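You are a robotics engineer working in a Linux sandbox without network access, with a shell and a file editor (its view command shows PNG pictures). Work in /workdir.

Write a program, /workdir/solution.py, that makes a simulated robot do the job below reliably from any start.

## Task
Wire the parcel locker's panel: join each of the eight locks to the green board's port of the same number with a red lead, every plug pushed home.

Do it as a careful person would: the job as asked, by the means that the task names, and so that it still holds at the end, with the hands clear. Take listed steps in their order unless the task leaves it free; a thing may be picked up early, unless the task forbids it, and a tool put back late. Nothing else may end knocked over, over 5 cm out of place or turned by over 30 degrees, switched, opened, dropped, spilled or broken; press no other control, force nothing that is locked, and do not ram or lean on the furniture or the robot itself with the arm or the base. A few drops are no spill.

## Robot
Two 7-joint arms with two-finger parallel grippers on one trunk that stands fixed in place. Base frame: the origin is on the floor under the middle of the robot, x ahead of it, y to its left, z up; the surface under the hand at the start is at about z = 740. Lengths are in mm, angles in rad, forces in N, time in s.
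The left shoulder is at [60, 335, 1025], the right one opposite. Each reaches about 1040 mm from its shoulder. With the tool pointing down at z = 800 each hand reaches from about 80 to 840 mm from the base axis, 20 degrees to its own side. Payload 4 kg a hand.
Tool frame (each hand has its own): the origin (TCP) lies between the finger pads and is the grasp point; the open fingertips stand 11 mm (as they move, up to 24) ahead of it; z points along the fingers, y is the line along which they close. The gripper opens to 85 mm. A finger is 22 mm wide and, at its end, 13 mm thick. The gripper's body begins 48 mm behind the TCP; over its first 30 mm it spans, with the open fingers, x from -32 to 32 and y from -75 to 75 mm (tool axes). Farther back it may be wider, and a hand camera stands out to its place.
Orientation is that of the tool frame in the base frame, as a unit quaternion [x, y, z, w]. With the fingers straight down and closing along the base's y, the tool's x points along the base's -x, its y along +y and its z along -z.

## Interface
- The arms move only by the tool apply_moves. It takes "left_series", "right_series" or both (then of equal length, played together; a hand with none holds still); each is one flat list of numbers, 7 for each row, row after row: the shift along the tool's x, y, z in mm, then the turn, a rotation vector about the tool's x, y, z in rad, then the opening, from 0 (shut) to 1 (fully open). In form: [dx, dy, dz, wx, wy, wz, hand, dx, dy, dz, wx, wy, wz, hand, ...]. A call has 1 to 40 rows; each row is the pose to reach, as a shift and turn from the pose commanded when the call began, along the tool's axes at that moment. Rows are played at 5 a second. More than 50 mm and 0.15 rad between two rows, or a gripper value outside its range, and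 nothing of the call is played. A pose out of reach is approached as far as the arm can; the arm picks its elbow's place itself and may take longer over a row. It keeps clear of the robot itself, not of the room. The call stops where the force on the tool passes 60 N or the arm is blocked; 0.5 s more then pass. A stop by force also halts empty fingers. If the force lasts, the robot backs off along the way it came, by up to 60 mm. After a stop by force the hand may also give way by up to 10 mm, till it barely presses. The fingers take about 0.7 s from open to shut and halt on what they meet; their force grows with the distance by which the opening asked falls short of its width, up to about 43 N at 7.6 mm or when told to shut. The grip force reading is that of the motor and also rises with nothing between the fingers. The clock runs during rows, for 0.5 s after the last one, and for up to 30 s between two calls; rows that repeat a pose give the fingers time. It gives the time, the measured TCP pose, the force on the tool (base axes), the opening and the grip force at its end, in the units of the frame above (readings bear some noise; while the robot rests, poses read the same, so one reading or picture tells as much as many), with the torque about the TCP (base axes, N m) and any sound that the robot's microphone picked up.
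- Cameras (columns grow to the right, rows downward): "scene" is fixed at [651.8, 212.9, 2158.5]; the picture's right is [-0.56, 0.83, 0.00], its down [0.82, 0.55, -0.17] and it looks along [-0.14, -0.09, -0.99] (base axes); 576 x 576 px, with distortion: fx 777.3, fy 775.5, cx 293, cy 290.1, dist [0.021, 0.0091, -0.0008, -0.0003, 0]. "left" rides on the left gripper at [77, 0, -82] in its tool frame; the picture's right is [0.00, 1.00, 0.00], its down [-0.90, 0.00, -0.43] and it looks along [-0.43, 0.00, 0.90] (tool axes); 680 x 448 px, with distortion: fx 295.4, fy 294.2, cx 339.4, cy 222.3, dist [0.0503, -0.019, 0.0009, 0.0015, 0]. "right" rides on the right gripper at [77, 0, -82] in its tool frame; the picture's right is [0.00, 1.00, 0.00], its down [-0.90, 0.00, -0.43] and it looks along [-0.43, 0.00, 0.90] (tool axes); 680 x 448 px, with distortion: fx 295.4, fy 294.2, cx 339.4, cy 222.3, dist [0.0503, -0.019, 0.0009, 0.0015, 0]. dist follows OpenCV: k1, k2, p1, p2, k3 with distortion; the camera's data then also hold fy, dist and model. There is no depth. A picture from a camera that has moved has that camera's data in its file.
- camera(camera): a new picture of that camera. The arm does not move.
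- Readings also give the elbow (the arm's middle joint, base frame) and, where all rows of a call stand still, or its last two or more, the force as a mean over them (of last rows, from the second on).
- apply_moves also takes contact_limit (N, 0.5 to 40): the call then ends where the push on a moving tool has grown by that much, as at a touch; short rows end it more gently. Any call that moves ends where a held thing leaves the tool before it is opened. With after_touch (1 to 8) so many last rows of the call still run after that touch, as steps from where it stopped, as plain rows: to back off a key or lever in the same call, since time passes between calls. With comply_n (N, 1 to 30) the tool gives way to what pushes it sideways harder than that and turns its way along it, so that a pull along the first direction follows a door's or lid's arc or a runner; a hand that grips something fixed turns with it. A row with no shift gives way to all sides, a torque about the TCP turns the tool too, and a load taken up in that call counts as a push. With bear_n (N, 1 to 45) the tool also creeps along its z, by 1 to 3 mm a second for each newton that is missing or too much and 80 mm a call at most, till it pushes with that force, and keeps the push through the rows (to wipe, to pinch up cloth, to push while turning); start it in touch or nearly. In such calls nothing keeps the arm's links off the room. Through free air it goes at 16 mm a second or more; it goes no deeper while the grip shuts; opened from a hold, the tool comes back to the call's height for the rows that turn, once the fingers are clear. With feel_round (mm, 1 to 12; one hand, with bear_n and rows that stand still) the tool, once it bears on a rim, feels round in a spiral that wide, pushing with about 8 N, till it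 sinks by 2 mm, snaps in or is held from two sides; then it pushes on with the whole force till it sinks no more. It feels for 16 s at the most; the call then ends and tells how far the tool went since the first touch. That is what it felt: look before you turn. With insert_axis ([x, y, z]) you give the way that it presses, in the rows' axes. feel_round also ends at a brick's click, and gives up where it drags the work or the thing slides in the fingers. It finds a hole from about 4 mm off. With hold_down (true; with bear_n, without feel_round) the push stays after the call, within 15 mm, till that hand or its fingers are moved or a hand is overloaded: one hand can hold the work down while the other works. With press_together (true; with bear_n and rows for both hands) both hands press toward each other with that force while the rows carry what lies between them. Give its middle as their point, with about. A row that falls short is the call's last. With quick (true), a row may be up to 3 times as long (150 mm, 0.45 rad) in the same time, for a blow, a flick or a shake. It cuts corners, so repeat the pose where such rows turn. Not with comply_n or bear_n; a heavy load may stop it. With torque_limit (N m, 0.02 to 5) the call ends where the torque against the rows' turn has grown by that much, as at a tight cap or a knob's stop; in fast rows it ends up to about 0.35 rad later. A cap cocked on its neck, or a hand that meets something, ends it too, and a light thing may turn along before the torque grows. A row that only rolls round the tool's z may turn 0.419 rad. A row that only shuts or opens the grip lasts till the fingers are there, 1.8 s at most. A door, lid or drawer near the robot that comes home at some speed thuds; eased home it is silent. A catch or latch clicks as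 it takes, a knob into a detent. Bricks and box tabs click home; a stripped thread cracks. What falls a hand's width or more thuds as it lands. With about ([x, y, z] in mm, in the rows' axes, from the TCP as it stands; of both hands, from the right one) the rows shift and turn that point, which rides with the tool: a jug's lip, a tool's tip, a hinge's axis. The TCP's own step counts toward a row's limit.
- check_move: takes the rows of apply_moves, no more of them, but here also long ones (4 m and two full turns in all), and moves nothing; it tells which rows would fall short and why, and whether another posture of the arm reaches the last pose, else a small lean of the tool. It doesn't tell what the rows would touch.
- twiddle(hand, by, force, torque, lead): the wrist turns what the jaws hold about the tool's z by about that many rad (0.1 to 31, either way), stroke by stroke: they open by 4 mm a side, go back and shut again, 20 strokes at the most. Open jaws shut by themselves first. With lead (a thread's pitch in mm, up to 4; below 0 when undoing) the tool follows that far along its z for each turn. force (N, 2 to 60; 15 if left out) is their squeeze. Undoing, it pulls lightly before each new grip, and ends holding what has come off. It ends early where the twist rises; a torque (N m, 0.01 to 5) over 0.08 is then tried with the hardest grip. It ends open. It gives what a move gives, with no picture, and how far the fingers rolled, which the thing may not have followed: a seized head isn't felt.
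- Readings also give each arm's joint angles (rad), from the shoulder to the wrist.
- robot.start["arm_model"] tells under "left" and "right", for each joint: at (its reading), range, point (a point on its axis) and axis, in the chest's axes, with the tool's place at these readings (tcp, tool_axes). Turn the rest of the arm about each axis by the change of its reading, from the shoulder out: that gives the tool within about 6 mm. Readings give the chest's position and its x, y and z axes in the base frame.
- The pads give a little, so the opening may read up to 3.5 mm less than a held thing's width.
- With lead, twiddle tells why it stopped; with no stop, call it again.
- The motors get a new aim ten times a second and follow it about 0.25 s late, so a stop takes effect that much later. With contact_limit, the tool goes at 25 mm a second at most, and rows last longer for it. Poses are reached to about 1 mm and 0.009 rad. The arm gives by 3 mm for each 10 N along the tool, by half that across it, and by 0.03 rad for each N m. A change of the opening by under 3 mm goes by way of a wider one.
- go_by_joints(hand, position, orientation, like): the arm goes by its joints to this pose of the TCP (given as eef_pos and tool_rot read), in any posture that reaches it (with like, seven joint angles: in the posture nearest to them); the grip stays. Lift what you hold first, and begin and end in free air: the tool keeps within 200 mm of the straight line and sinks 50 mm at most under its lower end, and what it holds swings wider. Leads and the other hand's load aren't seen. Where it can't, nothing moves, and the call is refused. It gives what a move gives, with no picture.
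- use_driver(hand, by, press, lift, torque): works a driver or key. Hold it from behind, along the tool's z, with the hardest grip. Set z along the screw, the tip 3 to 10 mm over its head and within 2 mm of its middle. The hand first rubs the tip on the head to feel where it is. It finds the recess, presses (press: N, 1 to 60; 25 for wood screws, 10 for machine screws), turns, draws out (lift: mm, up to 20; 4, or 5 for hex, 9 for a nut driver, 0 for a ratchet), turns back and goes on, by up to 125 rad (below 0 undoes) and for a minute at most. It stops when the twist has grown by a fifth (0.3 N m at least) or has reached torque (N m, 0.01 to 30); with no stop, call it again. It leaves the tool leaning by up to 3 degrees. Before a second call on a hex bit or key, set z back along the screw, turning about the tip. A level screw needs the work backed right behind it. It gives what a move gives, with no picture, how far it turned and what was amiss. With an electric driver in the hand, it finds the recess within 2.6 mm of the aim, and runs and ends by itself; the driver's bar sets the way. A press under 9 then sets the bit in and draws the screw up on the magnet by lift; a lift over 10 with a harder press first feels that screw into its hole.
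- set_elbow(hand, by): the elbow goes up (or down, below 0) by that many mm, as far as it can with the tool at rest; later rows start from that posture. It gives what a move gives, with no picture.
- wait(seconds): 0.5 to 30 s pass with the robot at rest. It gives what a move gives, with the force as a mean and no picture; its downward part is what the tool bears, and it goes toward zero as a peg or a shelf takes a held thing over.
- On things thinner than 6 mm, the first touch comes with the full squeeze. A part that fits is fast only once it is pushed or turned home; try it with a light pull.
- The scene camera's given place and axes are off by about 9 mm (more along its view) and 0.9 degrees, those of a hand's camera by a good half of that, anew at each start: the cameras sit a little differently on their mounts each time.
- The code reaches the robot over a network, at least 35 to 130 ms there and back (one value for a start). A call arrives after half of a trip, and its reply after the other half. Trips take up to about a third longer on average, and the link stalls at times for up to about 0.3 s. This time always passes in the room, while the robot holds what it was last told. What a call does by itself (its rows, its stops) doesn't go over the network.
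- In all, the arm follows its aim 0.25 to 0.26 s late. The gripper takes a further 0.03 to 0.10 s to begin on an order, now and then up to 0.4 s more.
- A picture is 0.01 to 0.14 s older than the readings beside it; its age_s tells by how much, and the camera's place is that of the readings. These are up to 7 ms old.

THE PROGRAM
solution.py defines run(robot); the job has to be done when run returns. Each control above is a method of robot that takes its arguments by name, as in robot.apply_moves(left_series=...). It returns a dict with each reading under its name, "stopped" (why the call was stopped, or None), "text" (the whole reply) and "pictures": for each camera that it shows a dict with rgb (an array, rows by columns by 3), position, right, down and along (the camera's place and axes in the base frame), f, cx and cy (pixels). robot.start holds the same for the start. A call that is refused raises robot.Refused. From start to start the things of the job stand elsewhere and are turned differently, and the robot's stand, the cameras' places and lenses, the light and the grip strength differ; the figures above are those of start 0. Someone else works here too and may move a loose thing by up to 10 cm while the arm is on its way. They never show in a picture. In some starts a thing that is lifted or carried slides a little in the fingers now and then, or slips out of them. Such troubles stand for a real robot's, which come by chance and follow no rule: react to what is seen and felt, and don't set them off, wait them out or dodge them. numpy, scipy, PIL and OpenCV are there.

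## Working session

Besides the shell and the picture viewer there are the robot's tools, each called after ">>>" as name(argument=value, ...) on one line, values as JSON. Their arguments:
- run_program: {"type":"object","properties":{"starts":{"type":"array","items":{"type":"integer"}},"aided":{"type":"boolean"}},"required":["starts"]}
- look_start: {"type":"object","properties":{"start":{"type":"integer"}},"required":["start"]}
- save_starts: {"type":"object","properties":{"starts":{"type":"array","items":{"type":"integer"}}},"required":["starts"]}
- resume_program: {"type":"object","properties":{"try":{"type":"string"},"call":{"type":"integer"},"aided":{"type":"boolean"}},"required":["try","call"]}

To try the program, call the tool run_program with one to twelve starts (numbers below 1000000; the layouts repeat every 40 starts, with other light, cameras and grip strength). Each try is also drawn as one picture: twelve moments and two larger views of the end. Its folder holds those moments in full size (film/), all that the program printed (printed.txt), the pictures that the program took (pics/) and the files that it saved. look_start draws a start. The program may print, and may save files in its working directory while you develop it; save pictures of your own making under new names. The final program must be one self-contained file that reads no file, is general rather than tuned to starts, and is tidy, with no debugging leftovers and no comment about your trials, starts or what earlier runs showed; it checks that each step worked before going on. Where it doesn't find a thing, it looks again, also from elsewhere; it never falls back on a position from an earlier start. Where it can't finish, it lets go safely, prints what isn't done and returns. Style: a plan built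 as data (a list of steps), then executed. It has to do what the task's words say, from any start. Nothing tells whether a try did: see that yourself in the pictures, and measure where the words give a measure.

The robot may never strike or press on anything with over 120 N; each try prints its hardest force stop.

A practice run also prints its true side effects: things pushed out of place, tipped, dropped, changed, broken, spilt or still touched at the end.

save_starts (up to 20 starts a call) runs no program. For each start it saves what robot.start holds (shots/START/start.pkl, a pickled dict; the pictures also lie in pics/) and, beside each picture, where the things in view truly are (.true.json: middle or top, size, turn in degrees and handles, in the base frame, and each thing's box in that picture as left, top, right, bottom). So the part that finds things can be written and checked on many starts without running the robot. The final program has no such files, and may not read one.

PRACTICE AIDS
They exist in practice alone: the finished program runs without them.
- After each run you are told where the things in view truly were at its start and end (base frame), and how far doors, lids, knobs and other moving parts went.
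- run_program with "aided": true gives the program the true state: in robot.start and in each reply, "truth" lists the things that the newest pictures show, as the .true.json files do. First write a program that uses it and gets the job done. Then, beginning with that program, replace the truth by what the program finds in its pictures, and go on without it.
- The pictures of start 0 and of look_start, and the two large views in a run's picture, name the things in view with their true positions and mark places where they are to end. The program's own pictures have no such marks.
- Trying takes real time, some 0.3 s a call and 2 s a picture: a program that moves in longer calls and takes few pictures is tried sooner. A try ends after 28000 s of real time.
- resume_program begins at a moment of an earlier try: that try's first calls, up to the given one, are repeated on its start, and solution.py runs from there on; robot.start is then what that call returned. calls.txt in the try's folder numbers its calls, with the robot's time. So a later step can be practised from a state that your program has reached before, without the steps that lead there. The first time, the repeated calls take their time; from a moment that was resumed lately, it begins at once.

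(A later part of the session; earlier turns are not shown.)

```bash
cd /workdir && cat src/i_job.py
```

```text
# ---------------------------------------------------------------- the job

# Camera places (x, y, z, yaw, tilt) of the left hand; the right hand's are mirrored.
SEARCH_VIEWS = [(330, 230, 1200, 0, 15), (420, 300, 1260, -15, 5)]
CALIBRATION_VIEWS = [(-190, 220, 200, 0, 18), (-125, 130, 200, 40, 10), (-140, 290, 200, -30, 10), (-110, 250, 215, 0, -3)]
# Camera places (x, left y, right y, z, tilt) of both hands, and how they are shifted for further looks.
SURVEY_VIEWS = [(-300, 330, -110, 300, -3), (-300, 110, -330, 300, -3), (-172, 110, -330, 230, 0), (-172, 330, -110, 230, 0)]
SURVEY_SHIFTS = [(0, 0, 0), (35, 45, -15), (-45, -45, 10), (60, -25, 50)]
CARRY_Z, HOVER_Z, CLEAR_Z = 62.0, 70.0, 125.0
MOST_ROUNDS = 60


class Trouble(Exception):
    """A step did not work; the message says what was noticed."""


class Job:
    """The steps that a plan can name."""

    def __init__(self, robot):
        self.arms = Arms(robot)
        self.scene, self.filled = None, set()
        self.history = History([], [], [])
        self.index = self.grasp = self.held = None
        self.shut = self.firm = False

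    def execute(self, steps):
        for name, *arguments in steps:
            getattr(self, name)(*arguments)

    def go(self, waypoints, trouble, **options):
        stopped = self.arms.move({self.grasp.hand: waypoints}, **options)
        if stopped:
            raise Trouble(f"{trouble} ({stopped})")

    # -- looking

    def visit(self, place):
        """Takes both cameras to mirrored places and returns their pictures in the base frame."""
        arms, (x, y, z, yaw, tilt) = self.arms, place
        arms.move({hand: [arms.eye(hand, x, SIDE[hand] * y, z, SIDE[hand] * yaw, tilt)] for hand in HANDS})
        return [(hand, arms.look(hand, Frame())) for hand in HANDS]

    def straighten(self):
        """Brings the raised arms into the working posture; tells whether one of them had to move."""
        arms = self.arms
        return any([arms.unwind(hand, arms.eye(hand, -250, SIDE[hand] * 260, 380)) for hand in HANDS if arms.twisted(hand)])

    def find_bench(self):
        arms = self.arms
        for place in [None] + SEARCH_VIEWS:
            arms.frame = Frame()
            panel, score = find_panel([view for _, view in self.visit(place)] if place else
                                      [View(arms.robot.start["pictures"][hand]) for hand in HANDS])
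            if score > 0.45:
                arms.frame = panel
                self.straighten()
                found = calibrate([shot for place in CALIBRATION_VIEWS for shot in self.visit(place)], panel)
                if found:
                    arms.frame, arms.mount = found
                    return
        raise Trouble("the panel was not found")

    def survey(self, attempt=0):
        arms, views = self.arms, []
        dx, dy, dz = SURVEY_SHIFTS[attempt]
        for x, left, right, z, tilt in SURVEY_VIEWS:
            paths = {hand: [arms.eye(hand, x + dx, y + dy, z + dz, 0, tilt)] for hand, y in zip(HANDS, (left, right))}
            arms.move(paths)
            if not views and self.straighten():
                arms.move(paths)
            views += [add_shades(arms.look(hand)) for hand in HANDS]
        self.scene = Scene(views + (self.scene.views[:len(views)] if attempt else []), self.filled, self.scene)
        self.filled = set(self.scene.filled)

    # -- taking hold

    def approach(self, index, grasp):
        """Brings the shut fingers over the spot, and the other hand out of the way."""
        self.index, self.grasp = index, grasp
        arms, hand, other = self.arms, grasp.hand, HANDS[grasp.hand == "left"]
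        above, axes = grasp_pose(grasp, max(HOVER_Z, skim_of(grasp.spot) + 25))
        between = (arms.aim(hand)[0] + above) / 2 * [1, 1, 0] + 150 * Z
        stopped = arms.move({hand: [(between, tool_axes(grasp.yaw / 2, grasp.tilt / 2), 2.0), (above, axes, None)],
                             other: [arms.eye(other, -260, SIDE[other] * 370, 290)]})
        if stopped:
            raise Trouble(f"the hand did not get over the lead ({stopped})")

    def take_aim(self):
        """Checks from close by that the plug is still there, and finds its pose more exactly."""
        plug, close = self.scene.ends[self.index].plug, add_shades(self.arms.look(self.grasp.hand))
        seen = fit_plug([close], plug, hold=(0, 0, 200, 0, 200))
        if plug_score([close], seen) < 0.4 or np.linalg.norm(seen.middle - plug.middle) > 5:
            raise Trouble("the plug is not where it was seen")
        plug = fit_plug(showing(self.scene.views, plug.middle) + [close, close], plug)
        self.grasp = self.grasp._replace(spot=Spot(*plug, PLUG_RADIUS))

    def grip(self):
        """Combs in to the spot, feels for the table beside it and shuts the fingers."""
        arms, grasp, hand, spot = self.arms, self.grasp, self.grasp.hand, self.grasp.spot
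        position, axes = grasp_pose(grasp)
        skim = grasp_pose(grasp, skim_of(spot))[0]
        above = (skim + grasp.entry) * [1, 1, 0] + arms.aim(hand)[0] * Z
        self.go([(above, axes, None), (skim + grasp.entry + 8 * Z, None, None)], "the way down is blocked", step=25)
        sag = 0.85 * (arms.aim(hand)[0] - arms.pose(hand)[0])
        self.go([(skim + sag + grasp.entry, None, None), (skim + sag, None, None)] + [(None, None, grasp.opening)] * 2,
                "the way to the lead is blocked", step=10)
        arms.move({hand: [(position + sag - 8 * lying(spot) * Z, None, None)]}, step=4, contact_limit=5)
        short = arms.pose(hand)[0][2] - position[2]
        if short > 7:
            raise Trouble("a finger landed on something")
        self.shut, self.firm = True, short < 1.8
        arms.move({hand: [(None, None, 0.0)] * 3})
        if abs(arms.opening(hand) - (PLUG_WIDTH if spot.radius == PLUG_RADIUS else CABLE_WIDTH)) > 1.6:
            raise Trouble("the fingers did not get just what they went for")
        if spot.radius == PLUG_RADIUS:
            position, axes = arms.pose(hand)
            middle = spot.middle + Z * (PLUG_RADIUS - spot.middle[2]) * lying(spot)
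            along = direction(grasp.yaw, pitch_of(spot) + 0.02 * (not lying(spot) and self.scene.ends[self.index].socket is None))
            self.held = Plug((middle - position) @ axes * [1, 0, 1], unit(along @ axes * [1, 0, 1]))

    def slide_out(self):
        """Leaves by the way that the fingers came, from under the hanging cables."""
        start = self.arms.aim(self.grasp.hand)[0] + 6 * Z
        if self.grasp.entry.any():
            self.arms.move({self.grasp.hand: [(start, None, None), (start + self.grasp.entry, None, None)]}, step=5, contact_limit=5)

    def lift(self):
        """Raises the plug over the other leads and checks that none of them has come up with it."""
        arms, hand = self.arms, self.grasp.hand
        start, axes = arms.aim(hand)
        raised = start + Z * max(0.0, CARRY_Z - (start + axes @ self.held.middle)[2])
        self.go([(start + 12 * Z, None, None), (raised + X * min(0.0, -60 - start[0]), None, None)],
                "the plug could not be lifted", step=20)
        position, axes = arms.pose(hand)
        if crossed(arms.look(hand), Plug(position + axes @ self.held.middle, axes @ self.held.axis)):
            arms.move({hand: [(raised, None, None), (start + 25 * Z, None, None)]}, step=25)
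            arms.move({hand: [(start - 8 * Z, None, None)]}, step=5, contact_limit=5)
            self.grasp = self.grasp._replace(spot=self.grasp.spot._replace(middle=start + axes @ self.held.middle))
            self.held = None
            raise Trouble("another cable lies over the plug")
        if not self.firm:
            raise Trouble("the plug is held too high to be put in")

    # -- working with the lead

    def insert(self, socket):
        arms, hand = self.arms, self.grasp.hand
        axes = tool_axes(0.0, np.arcsin(self.held.axis[2]))
        tip = self.held.middle + TIP * self.held.axis

        def at(x, z=SOCKET_Z):
            return np.array([x, SOCKET_Y[socket], z]) - axes @ tip

        self.go([(at(-25, CARRY_Z), axes, None), (at(-12), None, None), (at(-4), None, None)],
                "the plug did not get to the socket", step=25)
        position, turned = arms.pose(hand)
        error = (position + turned @ tip - at(0) - axes @ tip) * [0, 1, 1]
        self.go([(at(-3) - error, None, None)], "the plug did not get to the socket")
        arms.heard = ""
        self.filled.add(socket)
        arms.move({hand: [(at(26) - error, None, None)]}, step=2, contact_limit=18)
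        if "snap" not in arms.heard:
            self.go([(at(-3) - error, axes, None)], "the plug did not come out again", step=10)
            arms.move({hand: [(None, None, None)]}, bear_n=18, feel_round=6, insert_axis=axes[0].tolist())
        if "snap" not in arms.heard:
            self.go([(at(-20) - error, axes, None)], "the plug did not come out again", step=10)
            self.filled.remove(socket)
            raise Trouble("the plug did not snap home")
        arms.move({hand: [(arms.pose(hand)[0] - 0.5 * X, axes, None)]})
        self.scene.ends[self.index] = End(seated(socket), socket)

    def press(self, socket):
        arms, hand = self.arms, self.grasp.hand
        self.history.pressed.append(socket)
        arms.move({hand: [(arms.aim(hand)[0] + 25 * X, None, None)]}, step=2, contact_limit=18)
        arms.move({hand: [(arms.pose(hand)[0] - 0.5 * X, None, None)]})

    def unplug(self, socket):
        self.go([(self.arms.aim(self.grasp.hand)[0] - 35 * X, None, None)], "the plug did not come out", step=4)
        self.filled.remove(socket)

    def draw(self, way, plug):
        """Draws the pinched cable over the table, and its plug after it."""
        arms, hand = self.arms, self.grasp.hand
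        start = arms.aim(hand)[0] * [1, 1, 0] + grasp_pose(self.grasp, skim_of(self.grasp.spot))[0] * Z
        arms.move({hand: [(start, None, None), (start + way, None, None)]}, step=5,
                  contact_limit=max(2.0, 5.5 - np.linalg.norm(arms.force(hand))))
        self.history.spent.append(self.grasp.spot)
        self.history.drawn.append(self.scene.ends[self.index].plug.middle)
        self.scene.ends[self.index] = End(plug, None)

    def lay_down(self):
        """Lays the held plug on a free part of the table."""
        arms, hand = self.arms, self.grasp.hand
        start, axes = arms.aim(hand)
        offset, axis = axes @ self.held.middle, axes @ self.held.axis
        berth = free_berth(self.scene, self.index, start + offset, heading_of(Plug(None, axis)))
        level = Z * max(start[2], CARRY_Z - offset[2])
        arms.move({hand: [(start * [1, 1, 0] + level, None, None), ((berth - offset) * [1, 1, 0] + level, None, None),
                          (berth - offset + 20 * Z, None, None)]}, step=25)
        arms.move({hand: [(arms.aim(hand)[0] * [1, 1, 0] + (berth - offset - 3 * Z) * Z, None, None)]}, step=5, contact_limit=5)
        self.scene.ends[self.index] = End(Plug(berth, axis), None)
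        self.let_go()

    def let_go(self):
        """Opens the fingers just enough and goes up, giving way to a cable that clings to them."""
        arms, hand = self.arms, self.grasp.hand
        opening = max(22.0, arms.opening(hand) + 9 * self.shut)
        front = max(arms.aim(hand)[0][0], -50.0)
        self.shut, self.held = False, None
        arms.move({hand: [(None, None, min(opening, FULL_OPENING))] * 3})
        for guard in 4 * [{"contact_limit": 3}] + [{}]:
            position = arms.aim(hand)[0]
            if not arms.move({hand: [(position + Z * max(0.0, CLEAR_Z - position[2]), None, None)]}, step=5, **guard):
                return
            aside = arms.aim(hand)[0] + 20 * unit(arms.force(hand) * [1, 1, 0] + X)
            arms.move({hand: [(np.minimum(aside, [front, np.inf, np.inf]), None, None)]}, step=10)

    def recover(self):
        self.history.spent.append(self.grasp.spot)
        if self.held and self.arms.opening(self.grasp.hand) > PLUG_WIDTH - 4:
            self.lay_down()
        else:
            self.let_go()

    # -- the whole job

    def undone(self):
        if self.scene is None:
            return list(LOCK_Y)
        return [n for n in LOCK_Y if not self.scene.wired(n)]

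    def wire(self):
        """Plans and executes one plug's steps at a time, with a new survey after each, till all locks are wired."""
        attempt = 0
        for _ in range(MOST_ROUNDS):
            self.survey(attempt)
            steps = Planner(self.arms, self.scene, self.history).steps(attempt > 0)
            if steps:
                attempt = 0
                try:
                    self.execute(steps)
                except Trouble:
                    self.recover()
            elif self.undone() and attempt + 1 < len(SURVEY_SHIFTS):
                attempt += 1
            else:
                return

    def park(self):
        self.arms.move({hand: [self.arms.eye(hand, -280, SIDE[hand] * 280, 340)] for hand in HANDS})


PLAN = [("find_bench",), ("wire",), ("park",)]


def run(robot):
    job = Job(robot)
    try:
        job.execute(PLAN)
    except Trouble as trouble:
        print(f"Stopped: {trouble}.")
    print(f"Not wired: locks {job.undone()}." if job.undone() else "All eight locks are wired.")
```

```bash
cd /workdir && cat src/h_plan.py
```

```text
# ---------------------------------------------------------------- choosing the next steps

# A lead goes through shapes: as it lies, with one plug in, with both. A move puts in a plug and leads from one to the next.
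Move = namedtuple("Move", "before after index plug socket cost")
Task = namedtuple("Task", "lead shapes moves")
# The spots of failed grasps and of pinches, where plugs lay when they were drawn, and the sockets whose plugs were pressed.
History = namedtuple("History", "spent drawn pressed")
RISKY = 8.0


def counterpart(socket):
    return ("port" if socket[0] == "lock" else "lock"), socket[1]


def loop_of(number):
    """The likely shape of a wired lead."""
    plugs = seated(("lock", number)), seated(("port", number))
    first, second = (plug.middle + TAIL * X for plug in plugs)
    share = np.linspace(0, 1, 50)[:, None]
    sweep = 0.46 * np.sqrt(CABLE_LENGTH ** 2 - np.sum((second - first) ** 2)) * np.sin(np.pi * share) ** 0.8
    return shape_of(first + share * (second - first) - sweep * X - 32 * (1 - abs(2 * share - 1)) * Z, *plugs)


def half_loop(socket, plug):
    """The likely course of a lead with one end in the socket, and the pose that its other plug then takes.

    The cable keeps the kink at its middle and forms a V; the plug swings round, and is pushed or drawn a little.
    """
    tail = seated(socket).middle + TAIL * X
    start, arms = (tail - 44 * X) * [1, 1, 0], np.array([174.0, 208.0])
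    way = unit(plug.middle * [1, 1, 0] - start)
    middle = start + way * min(np.linalg.norm(plug.middle * [1, 1, 0] - start), 350)

    def kink():
        span = max(np.linalg.norm(middle - start), 40)
        along = (arms[0] ** 2 - arms[1] ** 2 + span ** 2) / (2 * span)
        return start + along * way + np.sqrt(max(arms[0] ** 2 - along ** 2, 0)) * np.cross(Z, way) * np.sign(way[1])

    axis = unit(middle - kink())
    end = middle + axis * max(0.0, 27 - 0.095 * np.linalg.norm((middle - tail)[:2]))
    corners = np.array([tail, start + 28 * Z, kink() + 2 * Z, end + TAIL * axis + 2 * Z])
    arcs = np.r_[0, np.cumsum(np.linalg.norm(np.diff(corners, axis=0), axis=1))]
    course = np.transpose([np.interp(np.linspace(0, arcs[-1], 50), arcs, column) for column in corners.T])
    return ndimage.gaussian_filter1d(course, 3, axis=0, mode="nearest"), Plug(end + PLUG_RADIUS * Z, axis)


def shape_of(course, *plugs):
    """Points on a lead's cable and on the flanks of its plugs."""
    flanks = box_corners(np.arange(-14.0, 15, 7), [-5, 5], [0])
    return np.vstack([course] + [middle + flanks @ [axis, np.cross(Z, axis), Z] for middle, axis in plugs])


def hindrance(plug, shape):
    """Roughly the risk that a lead of this shape adds to taking the plug: most where it lies low or is stiffly held."""
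    offsets, across = shape - plug.middle, np.cross(Z, plug.axis)
    gap = np.maximum(abs(offsets[:, :2] @ plug.axis[:2] - 2) - 18, abs(offsets @ across) - 20)
    weights = np.interp(shape[:, 2], [12, 22], [8.0, 3.5]) + np.interp(shape[:, 0], [-75, -40, -28], [0, 3, 18]) * (shape[:, 2] > 22)
    return float(np.max(weights * np.clip((10 - gap) / 24, 0, 1)))


def meets(first, second):
    return cKDTree(first[:, :2]).query(second[:, :2], distance_upper_bound=6.0)[0].min() < 6.0


def lies_on(first, second):
    distances, nearest = cKDTree(second[:, :2]).query(first[:, :2])
    return bool(np.any((distances < 4.5) & (first[:, 2] > second[nearest, 2] + 2.5)))


def snagging(move, shape, other, loose):
    """The cost of taking a loose lead from under another, and of carrying it over that one, which hooks the two."""
    if loose:
        return 2.0 * lies_on(other, shape)
    way = np.linspace(move.plug.middle, seated(move.socket).middle + TAIL * X, 40)
    return meets(shape, other) * (0.4 + 1.6 * meets(way, other))


def first_moves(tasks, present_risk):
    """Yields (move, task, cost of the best order of all moves that begins with it).

    `present_risk` rates a move that can be made now; what the other leads' shapes do not explain of it stays with it.
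    """
    sizes, priced = [len(task.shapes) for task in tasks], []
    for i, task in enumerate(tasks):
        for move in task.moves:
            risk = extra = np.zeros([1] * len(tasks))
            for j, other in enumerate(tasks):
                if j != i:
                    along = [-1 if axis == j else 1 for axis in range(len(tasks))]
                    risk = risk + np.reshape([hindrance(move.plug, shape) for shape in other.shapes], along)
                    if move.before == 0 and sizes[i] == 4:
                        extra = extra + np.reshape([snagging(move, task.shapes[0], shape, k == 0 and sizes[j] == 4)
                                                    for k, shape in enumerate(other.shapes)], along)
            if move.before == 0:
                risk = risk + max(0.0, present_risk(move) - risk.flat[0])
            priced.append((i, move, np.take(move.cost + risk + 0.1 * risk ** 2 + extra, 0, i)))
    left = np.full(sizes, np.inf)
    left.flat[-1] = 0.0
    for _ in range(2 * len(tasks)):
        for i, move, cost in priced:
            stages = np.moveaxis(left, i, 0)
            stages[move.before] = np.minimum(stages[move.before], cost + stages[move.after])
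    for i, move, cost in priced:
        if move.before == 0:
            yield move, tasks[i], cost.flat[0] + np.take(left, move.after, i).flat[0]


class Planner:
    """Turns a scene into the list of steps that comes next."""

    def __init__(self, arms, scene, history):
        self.arms, self.scene, self.history = arms, scene, history
        self.loose = {i: end.plug for i, end in enumerate(scene.ends) if end.socket is None}
        self.grips = {i: plug_grips(scene, i) for i in self.loose}
        self.hooks = {i: scene.hooks(i) for i in self.loose}
        self.grasps = {}

    def steps(self, second_look):
        return self.wiring() or (second_look and self.correcting()) or self.pressing()

    def penalty(self, spot):
        """The cost of taking hold again where that was tried before."""
        gaps = [np.linalg.norm(spot.middle - spent.middle) for spent in self.history.spent if spent.radius == spot.radius]
        return np.interp(gaps, [9, 9 + 3.5 * spot.radius], [7.0, 0.0]).sum()

    def grasp(self, move):
        index, socket = move.index, move.socket
        if (index, socket) not in self.grasps:
            grasp = choose_grasp(self.arms, self.grips[index], socket)
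            penalty = self.penalty(grasp.spot)
            self.grasps[index, socket] = grasp._replace(cost=grasp.cost + penalty, risk=grasp.risk + penalty)
        return self.grasps[index, socket]

    def shape(self, lead):
        return shape_of(np.vstack([self.scene.courses[i][:HALF_WAY + 1] for i in lead.ends]),
                        *(self.scene.ends[i].plug for i in lead.ends))

    def left_to_right(self, lead):
        """A loose lead's ends in the order in which they go into the panel without a twist in the cable."""
        first, second = (self.loose[i] for i in lead.ends)
        if lead.course is None:
            winding = np.cross(first.axis + second.axis, first.middle - second.middle)[2]
        else:
            steps = np.vstack([-first.axis, np.diff(lead.course[::3], axis=0), second.axis])
            winding = wrap(np.diff(np.arctan2(steps[:, 1], steps[:, 0]))).sum() + heading_of(first) - heading_of(second)
        return lead.ends if winding > 0 else lead.ends[::-1]

    def begun_task(self, lead):
        """What is left to do for a lead with a plug in a socket."""
        for index in set(lead.ends) & set(self.loose):
            anchor = self.scene.anchor(index)
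            if anchor and counterpart(anchor) not in self.scene.filled:
                move = Move(0, 1, index, self.loose[index], counterpart(anchor), 0.0)
                return Task(lead, [self.shape(lead), loop_of(anchor[1])], [move])
        return Task(lead, [self.shape(lead)], [])

    def loose_task(self, lead, number):
        """The two ways of wiring a lock with a loose lead."""
        ends = self.left_to_right(lead)
        sockets = sorted((("lock", number), ("port", number)), key=SOCKET_Y.get, reverse=True)
        shapes, moves = [self.shape(lead)], []
        for side in (1, -1):
            (first, second), (socket, other) = ends[::side], sockets[::side]
            course, swung = half_loop(socket, self.loose[second])
            apart = side * (SOCKET_Y[socket] - self.loose[second].middle[1])
            cramped = np.array([(110 - apart) / 40, (swung.middle[0] + 50) / 18, (abs(swung.middle[1]) - 385) / 14])
            hauled = [np.linalg.norm(self.scene.courses[first][k] - seated(socket).middle) - k * STRIDE for k in self.hooks[first]]
            dragged = np.linalg.norm(swung.middle - self.loose[second].middle) / 30 + max([0.0] + hauled) / 20
            moves += [Move(0, len(shapes), first, self.loose[first], socket, np.sum(cramped.clip(0, 3.2) ** 2) + dragged),
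                      Move(len(shapes), 3, second, swung, other, 0.0)]
            shapes.append(shape_of(course, seated(socket), swung))
        return Task(lead, shapes + [loop_of(number)], moves)

    def remoteness(self, lead, number):
        """The cost of taking a loose lead sideways to a lock; it is higher for a lead that is hooked round another."""
        way = (sum(self.loose[i].middle[1] for i in lead.ends) - LOCK_Y[number] - PORT_Y[number]) / 2
        return (way / (40 if self.hooks[lead.ends[0]] else 80)) ** 2

    def allotments(self):
        """Yields (cost, tasks) for the loose leads matched to the nearest free locks, and with any two neighbours swapped."""
        leads = [lead for lead in self.scene.leads if set(lead.ends) <= set(self.loose)]
        numbers = [n for n in LOCK_Y if not {("lock", n), ("port", n)} & self.scene.filled]
        costs = np.reshape([[self.remoteness(lead, n) for lead in leads] for n in numbers], (len(numbers), len(leads)))
        rows, nearest = optimize.linear_sum_assignment(costs)
        for k in range(max(len(rows), 1)):
            columns = nearest.copy()
            if k:
                columns[[k - 1, k]] = nearest[[k, k - 1]]
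            yield costs[rows, columns].sum(), [self.loose_task(leads[c], numbers[r]) for r, c in zip(rows, columns)]

    def wiring(self):
        """Puts in the plug that begins the best order of all that is left, or first draws it to a freer place."""
        begun = [self.begun_task(lead) for lead in self.scene.leads if not set(lead.ends) <= set(self.loose)]
        options = []
        for cost, tasks in self.allotments():
            for move, task, total in first_moves(begun + tasks, lambda move: min(self.grasp(move).cost, 14)):
                doubt = 3 * max(0.0, CERTAIN - task.lead.margin) - 0.3 if len(task.moves) == 1 else 0.0
                options.append((cost + total + doubt + 0.05 * min(self.grasp(move).cost, 14), move))
        if not options:
            return []
        _, move = min(options, key=lambda option: option[0])
        grasp = self.grasp(move)
        if grasp.risk > RISKY:
            tried = sum(np.linalg.norm(move.plug.middle - place) < 40 for place in self.history.drawn)
            cost, pinch, way, plug = choose_pull(self.arms, self.scene, move.index, self.penalty, 35 + 30 * min(tried, 2))
            if cost + 2 * tried < grasp.risk + 2:
                return [("approach", move.index, pinch), ("grip",), ("slide_out",), ("draw", way, plug), ("let_go",)]
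        return [("approach", move.index, grasp), ("take_aim",), ("grip",), ("slide_out",), ("lift",),
                ("insert", move.socket), ("let_go",)]

    def seated_grasp(self, socket):
        index = self.scene.at(socket)
        return index, choose_grasp(self.arms, plug_grips(self.scene, index)[:1])

    def correcting(self):
        """Takes out a plug whose lead surely cannot join a lock to its own port."""
        scene = self.scene
        for socket in sorted(scene.filled, reverse=True):
            index = scene.at(socket)
            lead, anchor = scene.lead_of(index), scene.anchor(index)
            if (lead and lead.margin > CERTAIN and lead.cost < UNPAIRED and not scene.wired(socket[1])
                    and (anchor or counterpart(socket) in scene.filled)):
                return [("approach", *self.seated_grasp(socket)), ("grip",), ("unplug", socket), ("lay_down",)]
        return []

    def pressing(self):
        """Pushes home a plug that stands out of its socket."""
        for socket in sorted(self.scene.filled):
            if not self.scene.sunk(socket) and self.history.pressed.count(socket) < 2:
                return [("approach", *self.seated_grasp(socket)), ("grip",), ("press", socket), ("let_go",)]
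        return []
```

```bash
cd /workdir && cat src/f_scene.py src/e_cables.py
```

```text
# ---------------------------------------------------------------- what lies on the bench

End = namedtuple("End", "plug socket")
Lead = namedtuple("Lead", "ends course cost margin")
UNTRACED, UNPAIRED, KNOWN, MEMORY, CERTAIN = 60.0, 37.0, 30.0, 14.0, 6.0


class Clutter(namedtuple("Clutter", "place radius give end arc")):
    """Balls that stand for plugs and cables: how far each may be pushed, whose it is and how far behind its tail."""

    def where(self, mask):
        return Clutter(*(column[mask] for column in self))

    def near(self, point, reach):
        return self.where(np.linalg.norm(self.place[:, :2] - point[:2], axis=1) < reach)


def seating(views, socket):
    """How far from home a plug stands in this socket, and how clearly its cable is seen to begin there."""
    outs, sides = np.arange(-9.0, 17.0, 0.5), np.arange(-5.0, 5.1)
    tail = seated(socket).middle + TAIL * X
    total = np.zeros((len(sides), len(outs), 3))
    for view in views:
        ray = unit(tail - view.position)
        rim = CABLE_RADIUS * ray[0] / np.hypot(*ray[1:])
        shades = view.sample(tail + (rim - outs)[:, None] * X + sides[:, None, None] * Y, view.shades)
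        total += np.minimum(shades / [0.7, 1, 1], 1) * (300 / np.linalg.norm(tail - view.position)) ** 2
    edge = np.correlate((total[..., 0] / (total[..., 2] + 0.05)).max(0), np.sign(np.arange(-7, 8)) / 7, "valid")
    return outs[7 + edge.argmax()], edge.max()


def right_way_round(space, plug):
    """The plug, turned end for end if its cable clearly leaves it on the other side."""
    turned = Plug(plug.middle, -plug.axis)
    ahead, behind = (follow(space, p, strides=7, width=60)[-1].cost[0] for p in (plug, turned))
    return turned if behind < ahead - 4 else plug


def change(a, b):
    """Grows from 0 to 1 with the way that a plug would have gone from pose a to pose b."""
    way = np.linalg.norm(a.middle - b.middle) + 15 * np.linalg.norm(a.axis - b.axis)
    return min(1.0, np.log1p((way / 6) ** 2) / 6)


def hook(first, second):
    """The first point's index on the first course from which it winds round the second, over and under; or None."""
    def cross(a, b):
        return a[..., 0] * b[..., 1] - a[..., 1] * b[..., 0]

    a, b, gap = np.diff(first, axis=0)[:, None], np.diff(second, axis=0), second[:-1] - first[:-1, None]
    area = cross(a, b) + 1e-9
    s, t = cross(gap, b) / area, cross(gap, a) / area
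    rise = gap[..., 2] + t * b[:, 2] - s * a[..., 2]
    windings = ((s >= 0) & (s < 1) & (t >= 0) & (t < 1)) * np.sign(area) * np.clip(rise / 3, -1, 1)
    total = windings.sum()
    return int(np.argmax((windings * total > 0).any(1))) if abs(total) > 1.3 else None


class Scene:
    """The plugs, loose or in sockets, and which two of them belong to one lead."""

    def __init__(self, views, filled, earlier):
        self.views = views
        self.seats = {socket: seating(views, socket) for socket in SOCKET_Y}
        filled = {socket for socket, (out, clarity) in self.seats.items()
                  if (clarity > 0.2 if socket in filled else clarity > 0.45 and out < 4)}
        loose = []
        for plug in find_plugs(views, filled):
            entered = {s for s in SOCKET_Y if np.linalg.norm((plug.middle - seated(s).middle) * [0.6, 1, 1]) < 7}
            filled |= entered
            loose += [] if entered else [plug]
        self.filled = filled
        self.ends = [End(seated(socket), socket) for socket in SOCKET_Y if socket in filled]
        space = RedSpace(views, [end.plug for end in self.ends] + loose)
        self.ends += [End(right_way_round(space, plug), None) for plug in loose]
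        self.pair_ends([follow(space, end.plug) for end in self.ends], earlier)
        self.clutter = self.gather()

    def pair_ends(self, ways, earlier):
        traced, joined = np.full((len(ways), len(ways)), UNTRACED), {}
        for i, j in combinations(range(len(ways)), 2):
            cost, joined[i, j] = join(ways[i], ways[j])
            traced[i, j] = traced[j, i] = min(cost, UNTRACED)
        pairs, self.regret = match(self.recall(traced, earlier) if earlier else traced + self.as_coiled(), UNPAIRED)
        self.leads, self.courses = [], [trace_back(way, HALF_WAY + 1, 0) for way in ways]
        for i, j in pairs:
            course = joined[i, j] if traced[i, j] < UNTRACED else None
            self.leads.append(Lead((i, j), course, traced[i, j], np.delete(self.regret[i], [i, j]).min(initial=UNTRACED)))
            if course is not None:
                self.courses[i], self.courses[j] = course, course[::-1]

    def as_coiled(self):
        """Costs that favour pairs which lie side by side, as the ends of an unused lead do."""
        middles, axes = (np.reshape([end.plug[k] for end in self.ends], (-1, 3)) for k in range(2))
        gaps = middles[:, None] - middles
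        along = (gaps * (axes[:, None] + axes)).sum(-1) / 2
        return np.minimum(5.0, ((np.linalg.norm(gaps, axis=-1) - 47) / 25) ** 2 + (along / 15) ** 2)

    def recall(self, traced, earlier):
        """The costs, eased for the earlier scene's pairs as far as their plugs can be told again."""
        costs = traced.copy()
        for lead in earlier.leads:
            sockets = {earlier.ends[i].socket for i in lead.ends}
            if sockets <= self.filled and lead.margin > CERTAIN:
                i, j = map(self.at, sockets)
                costs[i, j] = costs[j, i] = min(costs[i, j], KNOWN)
        moved = 0.5 * MEMORY * np.reshape([[change(a.plug, b.plug) for b in earlier.ends] for a in self.ends],
                                          (len(self.ends), len(earlier.ends)))
        before = np.minimum(0.4 * earlier.regret, MEMORY)
        half = (moved[:, :, None] + before).min(1, initial=MEMORY)
        return costs + (half[:, None] + moved).min(-1, initial=MEMORY)

    def gather(self):
        body, cable = np.array([21.0, 16, 9, 5, 0, -5, -9, -16, -20]), np.arange(0, CABLE_LENGTH / 2, 2.5)
        radius = np.r_[np.where(abs(body) < BODY, PLUG_RADIUS + 0.3, 3.0), np.full(len(cable), CABLE_RADIUS)]
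        arc = np.r_[TAIL - body, cable]
        parts = [np.empty((0, 7))]
        for i, ((middle, axis), socket) in enumerate(self.ends):
            steps = STRIDE * np.arange(len(self.courses[i]))
            place = np.vstack([middle + body[:, None] * axis,
                               np.transpose([np.interp(cable, steps, column) for column in self.courses[i].T])])
            give = np.clip(6 + 0.5 * arc, 2, 40) if socket else np.full(len(arc), 40.0 if self.anchor(i) else 60.0)
            parts.append(np.c_[place, radius, give, np.full(len(arc), i), arc])
        table = np.vstack(parts)
        return Clutter(table[:, :3], *table[:, 3:].T)

    def at(self, socket):
        return next((i for i, end in enumerate(self.ends) if end.socket == socket), None)

    def lead_of(self, index):
        return next((lead for lead in self.leads if index in lead.ends), None)

    def partner(self, index):
        lead = self.lead_of(index)
        return None if lead is None else sum(lead.ends) - index

    def anchor(self, index):
        """The socket that holds the other end of this plug's lead, if any does."""
        other = self.partner(index)
        return None if other is None else self.ends[other].socket

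    def hooks(self, index):
        """The places on this plug's course, as indices, where its cable is hooked round another lead."""
        found = (hook(self.courses[index], lead.course) for lead in self.leads if index not in lead.ends and lead.course is not None)
        return [k for k in found if k is not None]

    def wired(self, number):
        lock = self.at(("lock", number))
        return lock is not None and self.anchor(lock) == ("port", number)

    def sunk(self, socket):
        return self.seats[socket][0] <= 0.5


# ---------------------------------------------------------------- following cables

CABLE_LENGTH, CABLE_RADIUS = 380.0, 2.0
HALF_WAY = 24
STRIDE = CABLE_LENGTH / 2 / HALF_WAY
Paths = namedtuple("Paths", "place yaw pitch turn cost parent")


class RedSpace:
    """For each place over the table, how much the pictures speak against a cable being there."""

    def __init__(self, views, plugs):
        xs, ys, zs = np.arange(GRID_X[0], 12.0), np.arange(GRID_Y[0], GRID_Y[-1]), np.arange(-2.0, 69.0, 2.0)
        self.low, self.cell = (xs[0], ys[0], zs[0]), (1.0, 1.0, 2.0)
        fine, level = 0.6, 24.0
        wide_x, wide_y = np.arange(xs[0] - 50, xs[-1] + 70, fine), np.arange(ys[0] - 50, ys[-1] + 50, fine)
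        votes = np.zeros((len(zs), len(xs), len(ys)), np.uint16)
        for view in views:
            red = np.clip(view.shades[..., 0] / 0.7, 0, 1)
            seen = view.clear * np.maximum(red, 1 - 0.85 * covered(view, plugs))
            flat = view.level((15 * np.dstack([seen * (1 - red), seen]) + 0.5).astype(np.uint8), wide_x, wide_y, level)
            flat[[0, -1]] = flat[:, [0, -1]] = 0
            flat, (x, y, height) = flat.view(np.uint16)[..., 0], view.position
            for k, z in enumerate(zs):
                scale = (height - level) / (height - z)
                rows = ((x + scale * (xs - x) - wide_x[0]) / fine + 0.5).astype(int)
                columns = ((y + scale * (ys - y) - wide_y[0]) / fine + 0.5).astype(int)
                votes[k] += flat.take(rows, 0, mode="clip").take(columns, 1, mode="clip")
        miss, seen = np.arange(65536, dtype=np.uint16).view(np.uint8).reshape(-1, 2).T / 15
        self.costs = np.minimum(miss * 2.5 / np.maximum(seen, 2.5) + 0.6 * np.maximum(1.3 - seen, 0), 2.5).astype(np.float32)
        votes[[0, -1]] = votes[:, [0, -1]] = votes[..., [0, -1]] = np.array([22, 22], np.uint8).view(np.uint16)[0]
        self.votes = votes

    def miss(self, x, y, z):
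        x, y, z = (np.clip((v - low) / cell + 0.5, 0, size - 1).astype(np.int32)
                   for v, low, cell, size in zip((x, y, z), self.low, self.cell, np.roll(self.votes.shape, -1).tolist()))
        return self.costs.take(self.votes.take((z * self.votes.shape[1] + x) * self.votes.shape[2] + y))


def follow(space, plug, strides=HALF_WAY + 1, width=260):
    """The likeliest ways of a plug's cable, stride by stride, to a little past its middle."""
    turns, dips = np.radians(np.arange(-35, 36, 5)), np.radians(np.arange(-12, 13, 6))
    starts = plug.middle + TAIL * plug.axis + box_corners([0], [-1.5, 0, 1.5], [-2, 0, 2])
    zero = np.zeros(len(starts))
    history = [Paths(starts, zero + np.arctan2(-plug.axis[1], -plug.axis[0]), zero - np.arcsin(plug.axis[2]),
                     zero, zero, zero.astype(int))]
    for k in range(strides):
        last = history[-1]
        yaw, pitch = last.yaw[:, None] + turns, last.pitch[:, None] + dips
        level = STRIDE * np.cos(pitch)[:, :, None]
        step = level * np.cos(yaw)[:, None], level * np.sin(yaw)[:, None], STRIDE * np.sin(pitch)[:, :, None]
        start = last.place.T[..., None, None]
        height = start[2] + step[2]
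        loose = np.interp(CABLE_LENGTH / 2 - k * STRIDE, [25, 70], [0.2, 0.12])
        cost = (sum(space.miss(*(a + share * b for a, b in zip(start, step))) for share in (0.5, 1.0))
                + (last.cost[:, None] + 0.3 * ((turns - 0.6 * last.turn[:, None]) / loose) ** 2)[:, None]
                + (0.15 * (dips / 0.105) ** 2 + 0.5 * pitch ** 2)[:, :, None]
                + 0.004 * np.minimum(height, 20) + 0.2 * np.maximum(1 - height, 0))
        order = np.argpartition(cost, min(12 * width, cost.size - 1), axis=None)[:12 * width]
        order = order[np.argsort(cost.take(order))]
        parent, dip, turn = np.unravel_index(order, cost.shape)
        yaw, pitch = yaw[parent, turn], pitch[parent, dip]
        place = last.place[parent] + np.c_[step[0].take(order), step[1].take(order), step[2][parent, dip]]
        key = np.c_[place / [2.5, 2.5, 3.5], yaw / 0.17, pitch / 0.25].round().astype(int) @ 1024 ** np.arange(5)
        keep = np.sort(np.unique(key, return_index=True)[1])[:width]
        history.append(Paths(*(a[keep] for a in (place, yaw, pitch, turns[turn], cost.take(order), parent))))
    return history


def trace_back(history, k, index):
    points = []
    for paths in history[k::-1]:
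        points.append(paths.place[index])
        index = paths.parent[index]
    return np.array(points[::-1])


def join(first, second):
    """Cost and course of the best cable of the right length that unites the ways from two plugs."""
    best = (np.inf, None)
    if np.linalg.norm(first[0].place[0] - second[0].place[0]) > CABLE_LENGTH:
        return best
    for k, m in HALF_WAY + np.array([(-1, -1), (0, -1), (-1, 0), (0, 0), (1, 0), (0, 1), (1, 1)]):
        a, b = first[k], second[m]
        near = cKDTree(a.place).sparse_distance_matrix(cKDTree(b.place), 12.0, output_type="ndarray")
        i, j = near["i"], near["j"]
        if len(i) == 0:
            continue
        out, back, gap = direction(a.yaw[i], a.pitch[i]), direction(b.yaw[j], b.pitch[j]), b.place[j] - a.place[i]
        tangent = (out - back) / np.maximum(np.linalg.norm(out - back, axis=1, keepdims=True), 1e-6)
        along = (gap * tangent).sum(1)
        cost = (a.cost[i] + b.cost[j] + 0.12 * ((gap ** 2).sum(1) - along ** 2) + 0.02 * along ** 2
                + 5.0 * np.maximum(np.linalg.norm(out + back, axis=1) - 0.35, 0) ** 2
                + 0.5 * (((k + m) * STRIDE + along - CABLE_LENGTH) / 4.0) ** 2 + 0.3 * (2 * HALF_WAY - k - m))
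        n = cost.argmin()
        if cost[n] < best[0]:
            best = (cost[n], np.vstack([trace_back(first, k, i[n]), trace_back(second, m, j[n])[::-1]]))
    return best


def match(costs, unpaired):
    """The pairs of the cheapest pairing of all ends, and for any two ends what it would add to pair them."""
    @lru_cache(None)
    def best(ends):
        if not ends:
            return 0.0, ()
        first, rest = ends[0], ends[1:]
        total, pairs = best(rest)
        options = [(total + unpaired, pairs)]
        for k, other in enumerate(rest):
            if costs[first, other] < 2 * unpaired:
                total, pairs = best(rest[:k] + rest[k + 1:])
                options.append((total + costs[first, other], pairs + ((first, other),)))
        return min(options)

    ends = tuple(range(len(costs)))
    total, pairs = best(ends)
    regret = np.full(costs.shape, np.inf)
    for i in ends:
        for j in ends[i + 1:]:
            regret[i, j] = regret[j, i] = costs[i, j] + best(tuple(e for e in ends if e not in (i, j)))[0] - total
    return pairs, regret
```

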